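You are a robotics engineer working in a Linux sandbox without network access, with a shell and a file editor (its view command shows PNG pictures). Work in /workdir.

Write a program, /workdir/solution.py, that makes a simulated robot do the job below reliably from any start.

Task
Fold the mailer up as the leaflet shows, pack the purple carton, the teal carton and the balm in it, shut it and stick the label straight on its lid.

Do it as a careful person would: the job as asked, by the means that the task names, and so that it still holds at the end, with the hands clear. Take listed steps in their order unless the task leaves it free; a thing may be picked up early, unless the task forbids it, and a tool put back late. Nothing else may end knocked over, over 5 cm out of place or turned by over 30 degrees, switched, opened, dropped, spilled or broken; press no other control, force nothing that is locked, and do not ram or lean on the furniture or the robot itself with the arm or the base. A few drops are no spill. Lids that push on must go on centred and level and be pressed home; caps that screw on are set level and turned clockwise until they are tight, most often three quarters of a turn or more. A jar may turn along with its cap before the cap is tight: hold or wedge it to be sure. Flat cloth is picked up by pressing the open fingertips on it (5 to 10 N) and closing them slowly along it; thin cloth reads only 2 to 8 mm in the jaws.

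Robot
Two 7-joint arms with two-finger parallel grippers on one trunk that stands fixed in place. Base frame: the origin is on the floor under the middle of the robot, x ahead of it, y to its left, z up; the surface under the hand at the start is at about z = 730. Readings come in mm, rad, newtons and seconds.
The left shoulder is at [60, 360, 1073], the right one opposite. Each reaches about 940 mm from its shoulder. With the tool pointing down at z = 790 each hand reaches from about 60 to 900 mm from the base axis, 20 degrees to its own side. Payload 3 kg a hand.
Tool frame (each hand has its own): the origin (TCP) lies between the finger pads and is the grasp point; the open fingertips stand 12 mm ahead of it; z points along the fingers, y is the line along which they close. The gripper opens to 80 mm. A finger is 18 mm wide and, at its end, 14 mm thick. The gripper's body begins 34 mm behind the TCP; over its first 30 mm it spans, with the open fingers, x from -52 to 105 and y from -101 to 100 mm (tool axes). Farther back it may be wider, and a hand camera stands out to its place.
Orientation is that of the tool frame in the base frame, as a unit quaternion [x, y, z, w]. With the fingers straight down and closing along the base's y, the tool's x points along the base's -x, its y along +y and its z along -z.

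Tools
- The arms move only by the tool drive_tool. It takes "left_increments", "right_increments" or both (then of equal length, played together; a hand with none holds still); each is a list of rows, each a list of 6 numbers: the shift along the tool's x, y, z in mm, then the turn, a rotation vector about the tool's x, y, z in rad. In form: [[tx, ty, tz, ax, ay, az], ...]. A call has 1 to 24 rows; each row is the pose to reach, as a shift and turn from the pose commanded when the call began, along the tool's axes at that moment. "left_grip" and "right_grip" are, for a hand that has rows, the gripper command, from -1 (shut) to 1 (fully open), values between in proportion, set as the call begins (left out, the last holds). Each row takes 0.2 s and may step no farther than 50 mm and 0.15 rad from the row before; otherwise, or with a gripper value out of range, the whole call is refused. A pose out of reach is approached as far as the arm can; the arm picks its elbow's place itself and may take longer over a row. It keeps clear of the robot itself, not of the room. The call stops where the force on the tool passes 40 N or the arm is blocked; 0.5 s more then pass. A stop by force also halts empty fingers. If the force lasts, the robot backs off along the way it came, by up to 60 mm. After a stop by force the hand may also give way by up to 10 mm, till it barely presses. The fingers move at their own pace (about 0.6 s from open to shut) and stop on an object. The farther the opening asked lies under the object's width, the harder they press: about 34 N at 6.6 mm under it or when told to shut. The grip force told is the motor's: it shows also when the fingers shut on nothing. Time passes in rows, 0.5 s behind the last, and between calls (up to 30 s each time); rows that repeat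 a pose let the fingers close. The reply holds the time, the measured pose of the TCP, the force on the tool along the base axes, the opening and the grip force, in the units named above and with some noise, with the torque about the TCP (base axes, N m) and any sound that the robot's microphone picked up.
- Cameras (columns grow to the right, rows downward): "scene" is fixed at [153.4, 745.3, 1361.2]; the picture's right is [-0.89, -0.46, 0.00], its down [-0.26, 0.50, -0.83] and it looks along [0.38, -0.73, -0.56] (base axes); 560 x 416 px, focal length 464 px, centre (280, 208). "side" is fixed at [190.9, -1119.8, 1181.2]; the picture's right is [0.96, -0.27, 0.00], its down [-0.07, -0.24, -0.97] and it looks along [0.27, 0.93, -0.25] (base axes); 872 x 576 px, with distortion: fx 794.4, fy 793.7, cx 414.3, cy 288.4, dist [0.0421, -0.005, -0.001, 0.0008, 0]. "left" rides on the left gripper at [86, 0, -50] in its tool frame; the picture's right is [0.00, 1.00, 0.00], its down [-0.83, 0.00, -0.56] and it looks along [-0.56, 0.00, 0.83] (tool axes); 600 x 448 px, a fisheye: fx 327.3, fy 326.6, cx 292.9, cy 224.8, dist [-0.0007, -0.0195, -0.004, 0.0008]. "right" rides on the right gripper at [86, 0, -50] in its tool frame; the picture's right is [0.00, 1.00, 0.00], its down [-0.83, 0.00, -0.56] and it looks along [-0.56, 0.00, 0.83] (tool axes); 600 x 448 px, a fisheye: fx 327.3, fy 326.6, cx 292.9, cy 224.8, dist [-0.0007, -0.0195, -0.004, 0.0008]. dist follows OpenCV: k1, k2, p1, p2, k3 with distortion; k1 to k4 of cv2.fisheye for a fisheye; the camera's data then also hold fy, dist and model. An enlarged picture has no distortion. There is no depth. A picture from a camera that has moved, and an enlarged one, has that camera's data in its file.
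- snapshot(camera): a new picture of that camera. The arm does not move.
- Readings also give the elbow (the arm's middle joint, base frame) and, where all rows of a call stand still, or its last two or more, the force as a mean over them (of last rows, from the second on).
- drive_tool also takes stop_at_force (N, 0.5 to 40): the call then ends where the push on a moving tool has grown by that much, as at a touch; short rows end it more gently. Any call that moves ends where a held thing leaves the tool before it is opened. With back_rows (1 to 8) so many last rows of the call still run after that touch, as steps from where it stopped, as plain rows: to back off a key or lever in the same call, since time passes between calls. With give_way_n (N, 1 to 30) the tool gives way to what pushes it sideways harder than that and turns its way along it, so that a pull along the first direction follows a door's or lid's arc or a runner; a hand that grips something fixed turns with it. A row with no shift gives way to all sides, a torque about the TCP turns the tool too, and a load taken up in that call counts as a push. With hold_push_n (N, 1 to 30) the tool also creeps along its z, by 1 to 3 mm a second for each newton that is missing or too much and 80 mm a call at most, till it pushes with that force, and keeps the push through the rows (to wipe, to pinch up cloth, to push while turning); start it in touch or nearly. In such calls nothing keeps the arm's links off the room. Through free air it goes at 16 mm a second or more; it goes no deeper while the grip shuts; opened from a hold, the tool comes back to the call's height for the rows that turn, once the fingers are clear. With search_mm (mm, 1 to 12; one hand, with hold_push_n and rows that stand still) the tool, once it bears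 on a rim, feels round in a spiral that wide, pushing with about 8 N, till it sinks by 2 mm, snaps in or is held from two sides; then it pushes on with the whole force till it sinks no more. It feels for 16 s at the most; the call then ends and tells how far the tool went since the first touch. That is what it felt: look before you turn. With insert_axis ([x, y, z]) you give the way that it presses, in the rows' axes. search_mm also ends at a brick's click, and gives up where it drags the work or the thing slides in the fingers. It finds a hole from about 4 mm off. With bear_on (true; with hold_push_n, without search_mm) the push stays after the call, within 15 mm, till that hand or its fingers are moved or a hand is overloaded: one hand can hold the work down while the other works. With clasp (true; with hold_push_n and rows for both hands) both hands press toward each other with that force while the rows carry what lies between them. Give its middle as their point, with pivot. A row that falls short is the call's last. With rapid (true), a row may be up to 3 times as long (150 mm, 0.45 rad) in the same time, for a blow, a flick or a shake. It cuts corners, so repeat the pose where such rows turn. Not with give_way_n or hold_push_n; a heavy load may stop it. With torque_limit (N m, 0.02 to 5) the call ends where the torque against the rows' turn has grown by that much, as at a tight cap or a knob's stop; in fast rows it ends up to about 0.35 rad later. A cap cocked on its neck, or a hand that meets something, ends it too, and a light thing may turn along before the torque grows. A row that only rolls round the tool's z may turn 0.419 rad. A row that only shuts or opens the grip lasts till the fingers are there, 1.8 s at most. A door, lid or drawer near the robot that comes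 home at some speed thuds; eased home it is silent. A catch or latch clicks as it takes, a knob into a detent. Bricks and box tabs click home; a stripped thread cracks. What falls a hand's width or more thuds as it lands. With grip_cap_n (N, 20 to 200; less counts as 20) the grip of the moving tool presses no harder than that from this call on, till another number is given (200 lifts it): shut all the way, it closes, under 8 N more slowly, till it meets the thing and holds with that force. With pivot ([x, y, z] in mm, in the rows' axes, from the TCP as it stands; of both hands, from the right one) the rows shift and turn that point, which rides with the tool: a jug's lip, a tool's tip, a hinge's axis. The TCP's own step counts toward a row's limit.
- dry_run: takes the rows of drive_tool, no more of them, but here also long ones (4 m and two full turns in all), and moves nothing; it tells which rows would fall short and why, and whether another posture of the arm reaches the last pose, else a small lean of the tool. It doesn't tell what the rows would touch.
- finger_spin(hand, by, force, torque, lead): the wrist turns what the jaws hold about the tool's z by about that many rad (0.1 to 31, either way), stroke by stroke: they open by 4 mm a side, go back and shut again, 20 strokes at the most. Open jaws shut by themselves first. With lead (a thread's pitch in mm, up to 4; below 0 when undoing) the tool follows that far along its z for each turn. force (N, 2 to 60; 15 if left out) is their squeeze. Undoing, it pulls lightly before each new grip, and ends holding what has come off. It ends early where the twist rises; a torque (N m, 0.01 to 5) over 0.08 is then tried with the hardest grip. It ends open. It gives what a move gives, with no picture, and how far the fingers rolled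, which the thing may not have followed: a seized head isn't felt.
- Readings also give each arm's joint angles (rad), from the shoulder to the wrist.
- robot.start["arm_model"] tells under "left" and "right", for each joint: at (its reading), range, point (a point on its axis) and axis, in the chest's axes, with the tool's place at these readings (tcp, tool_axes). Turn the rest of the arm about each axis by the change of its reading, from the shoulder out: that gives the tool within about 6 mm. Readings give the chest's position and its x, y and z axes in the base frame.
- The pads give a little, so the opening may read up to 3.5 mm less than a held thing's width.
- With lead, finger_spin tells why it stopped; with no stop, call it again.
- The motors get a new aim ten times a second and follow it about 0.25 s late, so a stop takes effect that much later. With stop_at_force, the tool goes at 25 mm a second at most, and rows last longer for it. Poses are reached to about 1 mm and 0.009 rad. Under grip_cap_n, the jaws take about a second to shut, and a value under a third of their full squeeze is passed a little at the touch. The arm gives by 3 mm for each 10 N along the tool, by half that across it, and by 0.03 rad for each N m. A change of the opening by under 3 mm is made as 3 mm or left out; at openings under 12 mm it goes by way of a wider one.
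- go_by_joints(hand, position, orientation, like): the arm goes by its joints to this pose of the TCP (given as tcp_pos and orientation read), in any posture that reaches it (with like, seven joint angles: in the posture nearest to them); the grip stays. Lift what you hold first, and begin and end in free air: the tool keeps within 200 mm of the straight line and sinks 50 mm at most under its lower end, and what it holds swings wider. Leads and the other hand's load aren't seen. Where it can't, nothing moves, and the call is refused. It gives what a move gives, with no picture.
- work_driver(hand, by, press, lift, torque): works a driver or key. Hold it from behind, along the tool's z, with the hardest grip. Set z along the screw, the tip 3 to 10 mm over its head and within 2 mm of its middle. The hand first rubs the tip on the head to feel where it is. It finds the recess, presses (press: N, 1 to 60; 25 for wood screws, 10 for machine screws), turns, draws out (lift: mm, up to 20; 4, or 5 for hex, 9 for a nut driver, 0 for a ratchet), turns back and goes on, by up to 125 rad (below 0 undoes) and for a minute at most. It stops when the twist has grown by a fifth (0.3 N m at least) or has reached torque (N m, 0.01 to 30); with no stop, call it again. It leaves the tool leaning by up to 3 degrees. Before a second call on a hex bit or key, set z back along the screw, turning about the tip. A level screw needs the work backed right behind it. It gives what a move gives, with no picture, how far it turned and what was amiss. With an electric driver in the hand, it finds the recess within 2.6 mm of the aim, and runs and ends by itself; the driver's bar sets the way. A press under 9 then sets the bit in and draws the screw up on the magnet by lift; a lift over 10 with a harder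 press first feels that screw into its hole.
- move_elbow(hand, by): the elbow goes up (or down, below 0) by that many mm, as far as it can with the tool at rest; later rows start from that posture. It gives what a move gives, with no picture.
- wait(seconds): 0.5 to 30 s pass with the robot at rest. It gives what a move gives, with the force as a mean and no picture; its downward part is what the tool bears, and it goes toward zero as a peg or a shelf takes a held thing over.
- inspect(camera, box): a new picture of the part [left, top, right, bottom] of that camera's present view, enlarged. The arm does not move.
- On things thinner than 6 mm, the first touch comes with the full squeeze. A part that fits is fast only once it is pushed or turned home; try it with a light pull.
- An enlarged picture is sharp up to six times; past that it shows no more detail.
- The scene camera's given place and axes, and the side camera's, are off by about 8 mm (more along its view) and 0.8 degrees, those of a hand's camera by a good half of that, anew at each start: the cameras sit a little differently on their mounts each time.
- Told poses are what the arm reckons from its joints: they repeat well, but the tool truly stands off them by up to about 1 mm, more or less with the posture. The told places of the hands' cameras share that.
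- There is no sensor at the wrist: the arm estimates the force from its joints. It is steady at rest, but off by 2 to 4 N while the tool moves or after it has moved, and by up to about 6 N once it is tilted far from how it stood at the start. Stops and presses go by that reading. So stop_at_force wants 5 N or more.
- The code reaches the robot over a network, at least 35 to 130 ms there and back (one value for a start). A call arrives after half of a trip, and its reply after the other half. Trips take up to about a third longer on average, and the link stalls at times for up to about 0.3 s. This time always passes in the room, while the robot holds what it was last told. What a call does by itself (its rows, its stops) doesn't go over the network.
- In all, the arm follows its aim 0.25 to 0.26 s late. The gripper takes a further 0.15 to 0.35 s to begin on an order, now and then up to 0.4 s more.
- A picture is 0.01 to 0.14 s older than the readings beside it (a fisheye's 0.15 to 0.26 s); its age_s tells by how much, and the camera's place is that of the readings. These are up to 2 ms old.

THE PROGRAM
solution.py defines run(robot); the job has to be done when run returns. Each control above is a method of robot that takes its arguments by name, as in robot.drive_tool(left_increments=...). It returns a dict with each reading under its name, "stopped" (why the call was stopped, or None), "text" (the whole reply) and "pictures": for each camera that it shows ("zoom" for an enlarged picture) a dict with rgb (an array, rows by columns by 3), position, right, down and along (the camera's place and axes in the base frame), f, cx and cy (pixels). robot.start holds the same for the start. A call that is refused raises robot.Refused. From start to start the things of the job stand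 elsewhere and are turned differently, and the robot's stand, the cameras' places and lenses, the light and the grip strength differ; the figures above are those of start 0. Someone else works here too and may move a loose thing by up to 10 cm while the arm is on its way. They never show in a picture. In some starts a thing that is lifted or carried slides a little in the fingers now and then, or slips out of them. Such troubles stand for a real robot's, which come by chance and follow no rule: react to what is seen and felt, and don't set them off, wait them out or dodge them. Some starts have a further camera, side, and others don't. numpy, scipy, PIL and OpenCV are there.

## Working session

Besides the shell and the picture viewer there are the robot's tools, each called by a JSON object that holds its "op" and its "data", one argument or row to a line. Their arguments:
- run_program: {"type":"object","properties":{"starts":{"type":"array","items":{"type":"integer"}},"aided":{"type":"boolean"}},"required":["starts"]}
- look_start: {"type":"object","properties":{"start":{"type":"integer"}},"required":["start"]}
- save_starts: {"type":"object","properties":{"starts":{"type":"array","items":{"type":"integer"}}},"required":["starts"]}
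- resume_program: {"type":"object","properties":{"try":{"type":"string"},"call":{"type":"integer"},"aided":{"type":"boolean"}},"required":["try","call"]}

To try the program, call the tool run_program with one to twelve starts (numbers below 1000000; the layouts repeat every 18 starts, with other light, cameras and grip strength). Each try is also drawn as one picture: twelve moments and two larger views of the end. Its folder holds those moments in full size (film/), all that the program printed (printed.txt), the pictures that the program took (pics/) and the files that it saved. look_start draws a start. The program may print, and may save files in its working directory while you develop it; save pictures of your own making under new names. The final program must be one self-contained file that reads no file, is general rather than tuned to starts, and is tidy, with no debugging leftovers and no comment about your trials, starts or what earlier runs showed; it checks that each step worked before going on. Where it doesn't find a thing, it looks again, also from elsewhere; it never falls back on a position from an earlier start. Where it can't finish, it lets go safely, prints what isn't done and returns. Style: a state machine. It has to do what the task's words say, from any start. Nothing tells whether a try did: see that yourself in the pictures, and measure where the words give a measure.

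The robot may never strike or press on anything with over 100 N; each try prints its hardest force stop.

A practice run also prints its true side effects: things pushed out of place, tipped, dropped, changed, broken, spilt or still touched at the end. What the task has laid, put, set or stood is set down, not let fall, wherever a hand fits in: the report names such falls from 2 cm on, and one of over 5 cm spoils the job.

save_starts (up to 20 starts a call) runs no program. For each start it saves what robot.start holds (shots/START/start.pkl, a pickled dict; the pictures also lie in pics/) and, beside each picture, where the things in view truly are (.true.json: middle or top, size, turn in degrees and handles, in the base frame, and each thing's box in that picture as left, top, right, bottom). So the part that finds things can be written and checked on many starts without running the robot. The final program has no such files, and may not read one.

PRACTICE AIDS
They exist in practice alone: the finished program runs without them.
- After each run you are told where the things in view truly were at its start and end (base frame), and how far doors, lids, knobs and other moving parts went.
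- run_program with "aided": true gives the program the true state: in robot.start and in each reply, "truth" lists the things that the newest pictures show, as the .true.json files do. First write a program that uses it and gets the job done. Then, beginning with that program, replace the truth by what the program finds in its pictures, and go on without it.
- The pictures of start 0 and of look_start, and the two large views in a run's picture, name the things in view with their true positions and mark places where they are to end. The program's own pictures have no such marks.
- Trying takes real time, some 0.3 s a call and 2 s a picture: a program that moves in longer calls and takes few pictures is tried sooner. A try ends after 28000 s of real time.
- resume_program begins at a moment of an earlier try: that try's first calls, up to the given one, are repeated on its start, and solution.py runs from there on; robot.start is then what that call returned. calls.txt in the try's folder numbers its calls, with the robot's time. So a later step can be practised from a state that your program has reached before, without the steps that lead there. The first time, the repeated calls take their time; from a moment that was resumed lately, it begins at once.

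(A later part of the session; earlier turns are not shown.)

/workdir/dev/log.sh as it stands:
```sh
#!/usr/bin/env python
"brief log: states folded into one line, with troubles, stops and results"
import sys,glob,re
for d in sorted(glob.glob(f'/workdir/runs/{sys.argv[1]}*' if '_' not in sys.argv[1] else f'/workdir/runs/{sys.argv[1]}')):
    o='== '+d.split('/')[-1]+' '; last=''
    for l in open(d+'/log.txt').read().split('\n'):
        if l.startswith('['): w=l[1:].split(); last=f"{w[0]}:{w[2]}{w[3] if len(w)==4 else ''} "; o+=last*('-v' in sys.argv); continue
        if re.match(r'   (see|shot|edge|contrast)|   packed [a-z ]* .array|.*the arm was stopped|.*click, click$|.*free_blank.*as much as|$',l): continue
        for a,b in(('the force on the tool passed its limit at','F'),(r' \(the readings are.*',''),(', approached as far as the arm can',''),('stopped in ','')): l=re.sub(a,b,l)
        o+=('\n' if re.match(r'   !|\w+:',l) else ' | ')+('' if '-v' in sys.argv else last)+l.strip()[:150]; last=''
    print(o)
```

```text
truly, at the start (base frame, mm): mailer middle [541.0, 50.0, 731.0], turned -76.0 degrees; purple carton middle [751.0, -235.0, 749.0], turned 143.0 degrees; mailer inside top [545.0, 51.0, 733.0], turned -76.0 degrees; teal carton middle [787.0, -191.0, 749.0], turned 141.0 degrees; balm middle [822.0, -147.0, 747.0], turned 138.0 degrees; label middle [527.0, -254.0, 805.0], turned -77.0 degrees; label feeder middle [565.0, -246.0, 767.0], turned -77.0 degrees; mailer left lid wing middle [693.0, 203.0, 731.0], turned to 0.0 degrees (shut 90.0, open 0.0); mailer left back ear middle [600.0, 191.0, 731.0], turned to 0.0 degrees (shut 90.0, open 0.0); mailer lid middle [720.0, 96.0, 731.0], turned to -0.0 degrees (shut 90.0, open 0.0); mailer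 back wall middle [632.0, 73.0, 731.0], turned to -0.0 degrees (shut 90.0, open 0.0); mailer right front ear middle [483.0, -92.0, 731.0], turned to -0.0 degrees (shut 90.0, open 0.0); mailer left outer wall middle [509.0, 176.0, 731.0], turned to 0.0 degrees (shut 90.0, open 0.0); mailer right inner wall middle [591.0, -143.0, 731.0], turned to 0.0 degrees (shut 90.0, open 0.0); mailer tuck flap middle [805.0, 118.0, 731.0], turned to -0.0 degrees (shut 90.0, open 0.0); mailer left wall top middle [500.0, 209.0, 731.0], turned to 0.0 degrees (shut 90.0, open 0.0)
truly, at the end (base frame, mm): mailer middle [452.0, 126.0, 731.0], turned -89.0 degrees; label middle [453.0, 108.0, 794.0], turned -89.0 degrees; mailer right wall top middle [453.0, 31.0, 795.0], turned to 87.6 degrees (shut 90.0, open 0.0); mailer left wall top middle [451.0, 221.0, 795.0], turned to 89.7 degrees (shut 90.0, open 0.0); mailer right outer wall middle [453.0, 27.0, 763.0], turned to 89.6 degrees (shut 90.0, open 0.0); mailer right lid wing middle [454.0, 41.0, 769.0], turned to 94.8 degrees (shut 90.0, open 0.0); mailer left lid wing middle [452.0, 213.0, 769.0], turned to 89.3 degrees (shut 90.0, open 0.0); mailer left outer wall middle [451.0, 224.0, 763.0], turned to 89.6 degrees (shut 90.0, open 0.0); mailer right inner wall middle [453.0, 34.0, 764.0], turned to 91.8 degrees (shut 90.0, open 0.0); mailer left inner wall middle [451.0, 217.0, 764.0], turned to 89.7 degrees (shut 90.0, open 0.0); mailer lid middle [453.0, 126.0, 792.0], turned to 91.5 degrees (shut 90.0, open 0.0); label feeder middle [565.0, -246.0, 767.0], turned -77.0 degrees; mailer back wall middle [513.0, 127.0, 763.0], turned to 90.7 degrees (shut 90.0, open 0.0); pink towel middle [658.0, 435.0, 753.0], its own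 corners [[714.0, 523.0, 733.0], [602.0, 449.0, 732.0], [539.0, 389.0, 733.0], [825.0, 444.0, 733.0]], 30% lying open; mailer tuck flap middle [393.0, 125.0, 762.0], turned to 88.1 degrees (shut 90.0, open 0.0); mailer front wall middle [390.0, 125.0, 763.0], turned to 89.4 degrees (shut 90.0, open 0.0)
truly, parts that move: mailer left lid wing turns from 90 (shut) to 0 (open) degrees: 0 at the start, 0 to 170.3 on the way, 89.3 at the end; mailer left back ear turns from 90 (shut) to 0 (open) degrees: 0 at the start, -9.1 to 139.9 on the way, 89.5 at the end; mailer lid turns from 90 (shut) to 0 (open) degrees: -0 at the start, -140 to 91.5 on the way, 91.5 at the end; mailer back wall turns from 90 (shut) to 0 (open) degrees: -0 at the start, -0 to 139.2 on the way, 90.7 at the end; mailer right front ear turns from 90 (shut) to 0 (open) degrees: -0 at the start, -19.1 to 137.9 on the way, 89.5 at the end; mailer left outer wall turns from 90 (shut) to 0 (open) degrees: 0 at the start, 0 to 90.4 on the way, 89.6 at the end; mailer right inner wall turns from 90 (shut) to 0 (open) degrees: 0 at the start, 0 to 110.7 on the way, 91.8 at the end; mailer tuck flap turns from 90 (shut) to 0 (open) degrees: -0 at the start, -0 to 126.1 on the way, 88.1 at the end

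start 1073: the program ran to its end; ended at 1133 s after 728 calls; force stops 2, the hardest at 40 N; side effects: none; picture: runs/142_start1073/film.png
truly, at the start (base frame, mm): mailer middle [455.0, 212.0, 732.0], turned -98.0 degrees; purple carton middle [692.0, -166.0, 749.0], turned -89.0 degrees; mailer inside top [459.0, 211.0, 733.0], turned -98.0 degrees; teal carton middle [635.0, -165.0, 749.0], turned -92.0 degrees; balm middle [579.0, -163.0, 747.0], turned -95.0 degrees; label middle [353.0, -224.0, 805.0], turned -71.0 degrees; label feeder middle [389.0, -212.0, 767.0], turned -71.0 degrees; swatch stick middle [524.0, -368.0, 748.0], turned 89.0 degrees; mailer back wall middle [548.0, 200.0, 732.0], turned to -0.2 degrees (shut 90.0, open 0.0); mailer lid middle [638.0, 188.0, 732.0], turned to 0.0 degrees (shut 90.0, open 0.0); mailer left lid wing middle [654.0, 297.0, 732.0], turned to -0.0 degrees (shut 90.0, open 0.0); swatch stick middle [558.0, -368.0, 748.0], turned 90.0 degrees; mailer left back ear middle [562.0, 321.0, 732.0], turned to -0.0 degrees (shut 90.0, open 0.0); goods board middle [635.0, -165.0, 733.0], turned -92.0 degrees; swatch stick middle [591.0, -368.0, 748.0], turned 91.0 degrees; leaflet middle [860.0, 208.0, 863.0], turned -90.0 degrees
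truly, at the end (base frame, mm): mailer middle [457.0, 119.0, 731.0], turned -91.0 degrees; label middle [461.0, 103.0, 794.0], turned -91.0 degrees; mailer left wall top middle [459.0, 214.0, 795.0], turned to 89.7 degrees (shut 90.0, open 0.0); mailer right wall top middle [456.0, 24.0, 795.0], turned to 86.6 degrees (shut 90.0, open 0.0); mailer left lid wing middle [459.0, 206.0, 769.0], turned to 89.3 degrees (shut 90.0, open 0.0); mailer left outer wall middle [459.0, 218.0, 763.0], turned to 89.6 degrees (shut 90.0, open 0.0); mailer left inner wall middle [459.0, 210.0, 764.0], turned to 89.7 degrees (shut 90.0, open 0.0); mailer right outer wall middle [456.0, 21.0, 763.0], turned to 89.6 degrees (shut 90.0, open 0.0); mailer right lid wing middle [457.0, 34.0, 769.0], turned to 95.2 degrees (shut 90.0, open 0.0); mailer right inner wall middle [456.0, 28.0, 764.0], turned to 92.8 degrees (shut 90.0, open 0.0); label feeder middle [389.0, -212.0, 767.0], turned -71.0 degrees; mailer lid middle [458.0, 119.0, 792.0], turned to 91.5 degrees (shut 90.0, open 0.0); mailer back wall middle [518.0, 118.0, 763.0], turned to 90.7 degrees (shut 90.0, open 0.0); pink towel middle [522.0, 508.0, 755.0], its own corners [[557.0, 594.0, 733.0], [387.0, 568.0, 740.0], [448.0, 514.0, 769.0], [669.0, 494.0, 736.0]], 22% lying open; goods board middle [635.0, -165.0, 733.0], turned -92.0 degrees; mailer front wall middle [395.0, 120.0, 763.0], turned to 89.4 degrees (shut 90.0, open 0.0)
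truly, parts that move: mailer back wall turns from 90 (shut) to 0 (open) degrees: -0.2 at the start, -1.1 to 138.4 on the way, 90.7 at the end; mailer lid turns from 90 (shut) to 0 (open) degrees: 0 at the start, -140 to 91.5 on the way, 91.5 at the end; mailer left lid wing turns from 90 (shut) to 0 (open) degrees: -0 at the start, -0 to 172 on the way, 89.3 at the end; mailer left back ear turns from 90 (shut) to 0 (open) degrees: -0 at the start, -7.5 to 139.8 on the way, 89.5 at the end; mailer front wall turns from 90 (shut) to 0 (open) degrees: 0 at the start, 0 to 147 on the way, 89.4 at the end; mailer left front ear turns from 90 (shut) to 0 (open) degrees: -0 at the start, -12.5 to 139.2 on the way, 89.5 at the end; mailer left outer wall turns from 90 (shut) to 0 (open) degrees: 1.4 at the start, -0.8 to 90.4 on the way, 89.6 at the end; mailer right inner wall turns from 90 (shut) to 0 (open) degrees: 0.1 at the start, 0 to 110.2 on the way, 92.8 at the end

start 1074: the program ran to its end; ended at 813 s after 499 calls; force stops 2, the hardest at 66 N; side effects: none; picture: runs/142_start1074/film.png
truly, at the start (base frame, mm): mailer middle [495.0, 188.0, 731.0], turned -66.0 degrees; purple carton middle [752.0, -180.0, 749.0], turned -146.0 degrees; mailer inside top [498.0, 189.0, 733.0], turned -66.0 degrees; teal carton middle [722.0, -132.0, 749.0], turned -148.0 degrees; balm middle [693.0, -84.0, 747.0], turned -151.0 degrees; label middle [419.0, -147.0, 805.0], turned -108.0 degrees; swatch stick middle [624.0, -318.0, 748.0], turned 89.0 degrees; swatch stick middle [658.0, -318.0, 748.0], turned 90.0 degrees; mailer back wall middle [580.0, 226.0, 731.0], turned to -0.0 degrees (shut 90.0, open 0.0); swatch stick middle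 [692.0, -318.0, 748.0], turned 91.0 degrees; mailer right back ear middle [628.0, 113.0, 731.0], turned to 0.0 degrees (shut 90.0, open 0.0); label feeder middle [455.0, -159.0, 767.0], turned -108.0 degrees; mailer lid middle [663.0, 262.0, 731.0], turned to -0.0 degrees (shut 90.0, open 0.0); swatch stick middle [729.0, -318.0, 748.0], turned 89.0 degrees; mailer right lid wing middle [709.0, 162.0, 731.0], turned to 0.0 degrees (shut 90.0, open 0.0); stick rest middle [710.0, -320.0, 737.0], turned -90.0 degrees
truly, at the end (base frame, mm): mailer middle [454.0, 143.0, 731.0], turned -91.0 degrees; label middle [457.0, 126.0, 794.0], turned -91.0 degrees; mailer left wall top middle [455.0, 238.0, 795.0], turned to 82.0 degrees (shut 90.0, open 0.0); mailer right wall top middle [452.0, 48.0, 795.0], turned to 81.2 degrees (shut 90.0, open 0.0); label feeder middle [455.0, -159.0, 767.0], turned -108.0 degrees; mailer left lid wing middle [456.0, 230.0, 769.0], turned to 89.2 degrees (shut 90.0, open 0.0); mailer left outer wall middle [455.0, 241.0, 763.0], turned to 89.6 degrees (shut 90.0, open 0.0); mailer left inner wall middle [455.0, 234.0, 764.0], turned to 97.3 degrees (shut 90.0, open 0.0); mailer right outer wall middle [452.0, 44.0, 763.0], turned to 89.6 degrees (shut 90.0, open 0.0); mailer right lid wing middle [453.0, 57.0, 769.0], turned to 94.2 degrees (shut 90.0, open 0.0); mailer right inner wall middle [452.0, 51.0, 765.0], turned to 98.0 degrees (shut 90.0, open 0.0); mailer lid middle [454.0, 143.0, 792.0], turned to 91.5 degrees (shut 90.0, open 0.0); mailer back wall middle [515.0, 142.0, 763.0], turned to 90.7 degrees (shut 90.0, open 0.0); mailer front wall middle [392.0, 144.0, 763.0], turned to 89.4 degrees (shut 90.0, open 0.0); pink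 towel middle [608.0, 535.0, 753.0], its own corners [[664.0, 623.0, 733.0], [552.0, 549.0, 732.0], [489.0, 489.0, 733.0], [775.0, 544.0, 733.0]], 30% lying open; goods board middle [722.0, -132.0, 733.0], turned -148.0 degrees
truly, parts that move: mailer back wall turns from 90 (shut) to 0 (open) degrees: -0 at the start, -0 to 138.7 on the way, 90.7 at the end; mailer right back ear turns from 90 (shut) to 0 (open) degrees: 0 at the start, -8 to 139.7 on the way, 89.6 at the end; mailer lid turns from 90 (shut) to 0 (open) degrees: -0 at the start, -140 to 91.5 on the way, 91.5 at the end; mailer right lid wing turns from 90 (shut) to 0 (open) degrees: 0 at the start, 0 to 169.4 on the way, 94.2 at the end; mailer left front ear turns from 90 (shut) to 0 (open) degrees: -0 at the start, -9.5 to 136.5 on the way, 89.5 at the end; mailer left outer wall turns from 90 (shut) to 0 (open) degrees: 0 at the start, -1.9 to 90.4 on the way, 89.6 at the end; mailer left wall top turns from 90 (shut) to 0 (open) degrees: 0 at the start, -0.2 to 98.2 on the way, 82 at the end; mailer left inner wall turns from 90 (shut) to 0 (open) degrees: 0 at the start, 0 to 104.8 on the way, 97.3 at the end
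```

```bash
cd /workdir && python dev/log.sh 142 2>&1 | head -300
```

```text
== 142_start1007  | 0:survey cloth 19 0 [561.7 528.5] [557.0, 533.0, 752.0] | 363:pick2 special grasp [-0.0 0.0 0.0] [0.0 0.0 0.0] overlap 15
396:lay_in2 ! 397 lay_in 643 heard: thud row 12 (right hand): the held thing left the tool; the commanded pose is now the measured one | 408:check_packed2 packed balm () (array([-0.5, -163.7, 11.0]), 176.0, 0) | 415:pick2 special grasp [-0.0 28.0 -0.0] [-18.0 0.0 0.0] overlap 37 | 436:pick2 special grasp [-0.0 28.0 -0.0] [-18.0 0.0 0.0] overlap 0
460:make_room make_room: the mailer has been moved | 580:press_label stuck True [1.0 -14.5] 0.0 | 596:check stuck True [0.9 -15.0] 1.0 | label [0.4 -15.0 64.0] turn -0.23728684537928757 2 [792.0, 796.0] | towel [] [[557.0, 533.0, 752.0]] | END [603 970s/1530]
== 142_start1021  | 0:survey cloth 19 16 [565.0 528.2] [558.0, 535.0, 753.0] | 32:unhook_cloth0 cloth 35 8 [553.7 521.6] [552.0, 526.0, 750.0]
! 49 unhook_cloth 258 row 2 (right hand): F 40 N
! 54 unhook_cloth 258 row 2 (right hand): F 40 N | 84:unhook_cloth1 cloth 87 24 [516.7 499.5] [513.0, 504.0, 745.0] | 126:unhook_cloth2 cloth 129 6 [524.6 535.5] [527.0, 539.0, 752.0] | 173:unhook_cloth3 cloth 176 0 [566.0 557.2] [556.0, 569.0, 759.0] | 176:replace_cloth cloth 179 0 [566.1 557.0] [556.0, 569.0, 759.0]
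368:crease_side-1 ! 377 crease_side 510 row 10 (left hand): the held thing left the tool; the commanded pose is now the measured one
570:lay_in2 ! 577 lay_in 646 row 1 (right hand): the held thing left the tool; the commanded pose is now the measured one | 674:press_label stuck True [3.4 -14.9] 1.0 | 690:check stuck True [3.5 -15.0] 0.0 | label [4.9 -15.4 64.0] turn -0.5232557954872448 2 [792.0, 796.0] | towel [[558.0, 535.0, 753.0]] [[556.0, 569.0, 759.0]] | END [696 1078s/2067]
== 142_start1028  | 354:pick2 special grasp [0.0 0.0 0.0] [-18.0 0.0 0.0] overlap 0 | 469:press_label stuck True [2.5 -18.0] 0.0 | 485:check stuck True [3.0 -19.0] 0.0 | label [2.6 -19.1 64.0] turn -0.3810106586163613 2 [792.0, 796.0] | towel [] [[608.0, 485.0, 753.0]] | END [493 820s/1302]
== 142_start1050  | 474:press_label stuck True [2.5 -16.5] 0.0 | 490:check stuck True [2.5 -16.5] 0.0 | label [2.4 -16.8 64.0] turn -0.17901209078817715 2 [792.0, 796.0] | towel [] [[508.0, 485.0, 753.0]] | END [496 808s/1286]
== 142_start1069 
29:fold_front ! 37 fold_front 344 row 5 (left hand): F 40 N
189:crease_side-1 ! 200 crease_side 512 row 10 (left hand): F 40 N
207:crease_side1 ! 225 crease_side 512 row 10 (left hand): F 40 N | 309:pick0 special grasp [0.0 0.0 0.0] [-18.0 0.0 0.0] overlap 0 | 470:press_label stuck True [-0.5 -16.5] 1.0 | 486:check stuck True [0.0 -16.5] 0.0 | label [0.2 -16.8 64.0] turn -0.0023176469291854573 2 [792.0, 796.0] | towel [] [[558.0, 484.0, 753.0]] | END [493 845s/1465]
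== 142_start1073  | 0:survey cloth 19 30 [516.3 486.5] [509.0, 485.0, 753.0] | 32:unhook_cloth0 cloth 35 30 [505.4 447.8] [505.0, 441.0, 748.0] | 73:unhook_cloth1 cloth 76 24 [504.8 438.9] [513.0, 439.0, 747.0] | 112:unhook_cloth2 cloth 115 25 [503.0 433.4] [514.0, 433.0, 746.0]
! 121 unhook_cloth 254 row 7 (left hand): the force on the tool changed by as much as was asked; the commanded pose now lies on the row's line, as far
! 129 unhook_cloth 258 row 2 (right hand): F 40 N | 142:unhook_cloth3 cloth 145 26 [511.5 437.9] [520.0, 435.0, 746.0] | 184:unhook_cloth4 cloth 187 10 [515.6 479.1] [517.0, 474.0, 750.0]
! 193 unhook_cloth 254 row 7 (left hand): the force on the tool changed by as much as was asked; the commanded pose now lies on the row's line, as far | 232:unhook_cloth5 cloth 235 0 [518.5 505.1] [522.0, 508.0, 755.0] | 235:replace_cloth cloth 238 0 [518.3 505.1] [522.0, 508.0, 755.0]
254:fold_front ! 262 fold_front 344 row 6 (left hand): F 40 N | 705:press_label stuck True [3.5 -15.5] 0.0 | 721:check stuck True [3.5 -15.0] 0.0 | label [3.1 -15.4 64.0] turn -0.15700696274134884 2 [792.0, 796.0] | towel [] [[522.0, 508.0, 755.0]] | END [728 1133s/2223]
== 142_start1074 
215:crease_side1 ! 227 crease_side 512 row 10 (left hand): F 66 N
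! 228 crease_side 512 row 7 (left hand): F 43 N | 475:press_label stuck True [3.5 -16.6] -1.0 | 491:check stuck True [3.0 -16.6] -1.0 | label [4.3 -15.6 64.0] turn 0.2311207914066813 2 [792.0, 796.0] | towel [] [[608.0, 535.0, 753.0]] | END [499 812s/1306]
== 142_start1075  | 0:survey cloth 19 15 [561.1 533.1] [558.0, 535.0, 753.0] | 32:unhook_cloth0 cloth 35 8 [547.3 522.9] [551.0, 525.0, 750.0] | 60:unhook_cloth1 cloth 63 12 [547.6 515.4] [543.0, 519.0, 749.0] | 108:unhook_cloth2 cloth 111 32 [534.0 454.5] [535.0, 459.0, 744.0]
! 122 unhook_cloth 254 row 7 (left hand): the force on the tool changed by as much as was asked; the commanded pose now lies on the row's line, as far | 160:unhook_cloth3 cloth 163 0 [565.9 511.3] [573.0, 501.0, 748.0] | 163:replace_cloth cloth 166 0 [566.0 511.6] [573.0, 501.0, 748.0]
213:fold_wings fold_wings: a wing does not rise
232:fold_wings fold_wings: a wing does not rise
252:fold_wings fold_wings: a wing does not rise
284:fold_wings fold_wings: a wing does not stand
332:fold_wings fold_wings: a wing does not stand
367:fold_wings fold_wings: a wing does not stand | Gave up at the step fold_wings. Not done: folding, packing the purple carton, packing the teal carton, packing the balm, shutting, labelling. | towel [] [[572.0, 501.0, 748.0]] | END [384 506s/1059]
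== 142_start1078  | 464:press_label stuck True [-1.0 -16.0] 0.0 | 480:check stuck True [-0.5 -16.0] 0.0 | label [0.4 -16.9 64.0] turn -0.46452358086298773 2 [792.0, 796.0] | towel [] [[658.0, 435.0, 753.0]] | END [487 829s/1326]
== 142_start109  | 0:survey cloth 19 20 [522.1 388.4] [508.0, 385.0, 753.0] | 32:unhook_cloth0 cloth 35 0 [522.0 385.4] [507.0, 385.0, 753.0] | 35:replace_cloth cloth 38 0 [521.8 386.5] [507.0, 385.0, 753.0]
295:roll_side1 ! 303 follow 528 row 8 (left hand): F 40 N | 340:pick0 special grasp [0.0 0.0 0.0] [-18.0 0.0 0.0] overlap 0 | 502:press_label stuck True [-1.0 -17.5] 1.0 | 518:check stuck True [-1.0 -17.0] 1.0 | label [0.3 -17.1 64.0] turn 0.32237279962072307 2 [792.0, 796.0] | towel [] [[507.0, 385.0, 753.0]] | END [525 864s/1422]
== 142_start142 
60:fold_wings fold_wings: a wing does not rise
289:roll_side1 ! 297 follow 528 row 8 (left hand): F 40 N | 487:press_label stuck True [1.0 -19.0] 1.0 | 503:check stuck True [1.0 -18.5] 0.0 | label [2.7 -18.1 64.0] turn 0.09749110968800778 2 [792.0, 796.0] | towel [] [[658.0, 435.0, 753.0]] | END [510 826s/1313]
== 142_start283  | 0:survey cloth 19 16 [548.1 536.7] [559.0, 535.0, 753.0] | 32:unhook_cloth0 cloth 35 8 [536.8 528.9] [552.0, 525.0, 750.0] | 79:unhook_cloth1 cloth 82 0 [561.0 533.4] [546.0, 540.0, 754.0] | 82:replace_cloth cloth 85 0 [561.9 533.8] [546.0, 540.0, 754.0] | 544:press_label stuck True [0.5 -18.5] 0.0 | 560:check stuck True [0.5 -18.5] 0.0 | label [2.3 -19.0 64.0] turn 0.3126449645928062 2 [792.0, 796.0] | towel [] [[546.0, 540.0, 754.0]] | END [566 899s/1579]
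```

```bash
cd /workdir && wc -l src/*.py && cat runs/142_start1075/log.txt | cut -c1-260 | tail -60
```

```text
   140 src/a_geometry.py
    75 src/b_card.py
   481 src/c_vision.py
   158 src/d_room.py
   171 src/e_arms.py
   134 src/f_poses.py
   904 src/g_job.py
  2063 total
   see 60 [409.9 197.6 -8.0] s0.90 d0.3 err[-0.1 -0.4 0.0]
[60 78s/171] free_blank 1
[60 78s/171] unhook_cloth 1
   cloth 63 12 [547.6 515.4] [543.0, 519.0, 749.0]
   see 96 [435.6 272.4 14.0] s0.77 d0.4 err[0.6 -0.6 0.0] TILT1 lo=0/8
[96 126s/357] free_blank 2
   see 108 [402.1 196.3 -14.4] s0.78 d0.3 err[-0.9 -0.7 -0.4] TILT1
[108 144s/405] unhook_cloth 2
   cloth 111 32 [534.0 454.5] [535.0, 459.0, 744.0]
   see 119 [402.2 196.3 -14.4] s0.76 d0.3 err[-0.8 -0.7 -0.4] TILT1
   ! 122 unhook_cloth 254 stopped in row 7 (left hand): the force on the tool changed by as much as was asked; the commanded pose now lies on the row's line, as far along as the tool got
   see 160 [395.8 186.2 -10.2] s0.84 d0.3 err[-0.2 0.2 -0.2] lo=0/8
[160 217s/657] free_blank 3
[160 217s/657] unhook_cloth 3
   cloth 163 0 [565.9 511.3] [573.0, 501.0, 748.0]
[163 222s/661] replace_cloth
   cloth 166 0 [566.0 511.6] [573.0, 501.0, 748.0]
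   see 170 [395.8 186.2 -10.2] s0.85 d0.3 err[-0.2 0.2 -0.2] lo=0/8
[170 228s/668] slide_to_edge
   see 182 [404.7 161.0 -0.5] s0.92 d0.3 err[-0.3 -1.0 0.5]
[182 244s/689] fold_front
   see 200 [403.8 161.2 0.4] s0.90 d0.3 err[-0.2 -0.8 0.4] F=85 lfe=-2/-12
[200 276s/732] make_room lid fold_wings
   see 213 [454.7 155.8 0.5] s0.89 d0.3 err[-0.3 -0.2 0.5] lfe=-2/-12
[213 292s/755] fold_wings
   see 226 [453.5 149.5 0.2] s0.92 d0.3 err[-0.5 -0.5 0.2]
   shot 228
fold_wings: a wing does not rise
   see 232 [453.5 149.5 0.1] s0.93 d0.3 err[-0.5 -0.5 0.1]
[232 314s/784] fold_wings
   see 244 [452.5 143.1 0.0] s0.88 d0.3 err[-0.5 0.1 0.0]
   shot 246
fold_wings: a wing does not rise
   see 252 [452.6 143.2 -0.0] s0.91 d0.3 err[-0.4 0.2 -0.0]
[252 339s/813] fold_wings
   see 264 [452.5 138.2 -0.4] s0.91 d0.3 err[-0.5 0.2 -0.4]
   shot 266
fold_wings: a wing does not rise
   see 271 [452.5 138.0 -0.4] s0.90 d0.3 err[-0.5 0.0 -0.4]
   see 284 [459.7 159.9 0.0] s0.96 d0.3 err[-0.3 -0.1 0.0]
[284 376s/865] fold_wings
   see 296 [459.1 158.8 0.1] s0.98 d0.3 err[0.1 -0.2 0.1] lw=10 rw=7
   see 309 [441.7 210.8 7.7] s0.93 d0.3 err[-0.3 -1.2 -0.3] lw=66/64 rw=14
   shot 311
fold_wings: a wing does not stand
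   see 317 [441.1 211.1 7.8] s0.92 d0.3 err[-0.9 -0.9 -0.2]
   see 332 [460.7 160.2 0.1] s0.94 d0.3 err[-0.3 -0.8 0.1]
[332 441s/963] fold_wings
   see 345 [452.9 144.2 -8.0] s0.87 d0.3 err[-0.1 0.2 0.0] lw=115 rw=17
   shot 347
fold_wings: a wing does not stand
   see 353 [452.9 144.2 -8.0] s0.86 d0.3 err[-0.1 0.2 -0.0]
   see 367 [460.2 158.9 -0.0] s0.90 d0.3 err[0.2 -0.1 -0.0]
[367 485s/1025] fold_wings
   see 380 [450.0 144.7 -7.5] s0.87 d0.3 err[0.0 0.7 -0.5] lw=115 rw=17
   shot 382
fold_wings: a wing does not stand
Gave up at the step fold_wings. Not done: folding, packing the purple carton, packing the teal carton, packing the balm, shutting, labelling.
   towel [] [[572.0, 501.0, 748.0]]
END [384 506s/1059]
```

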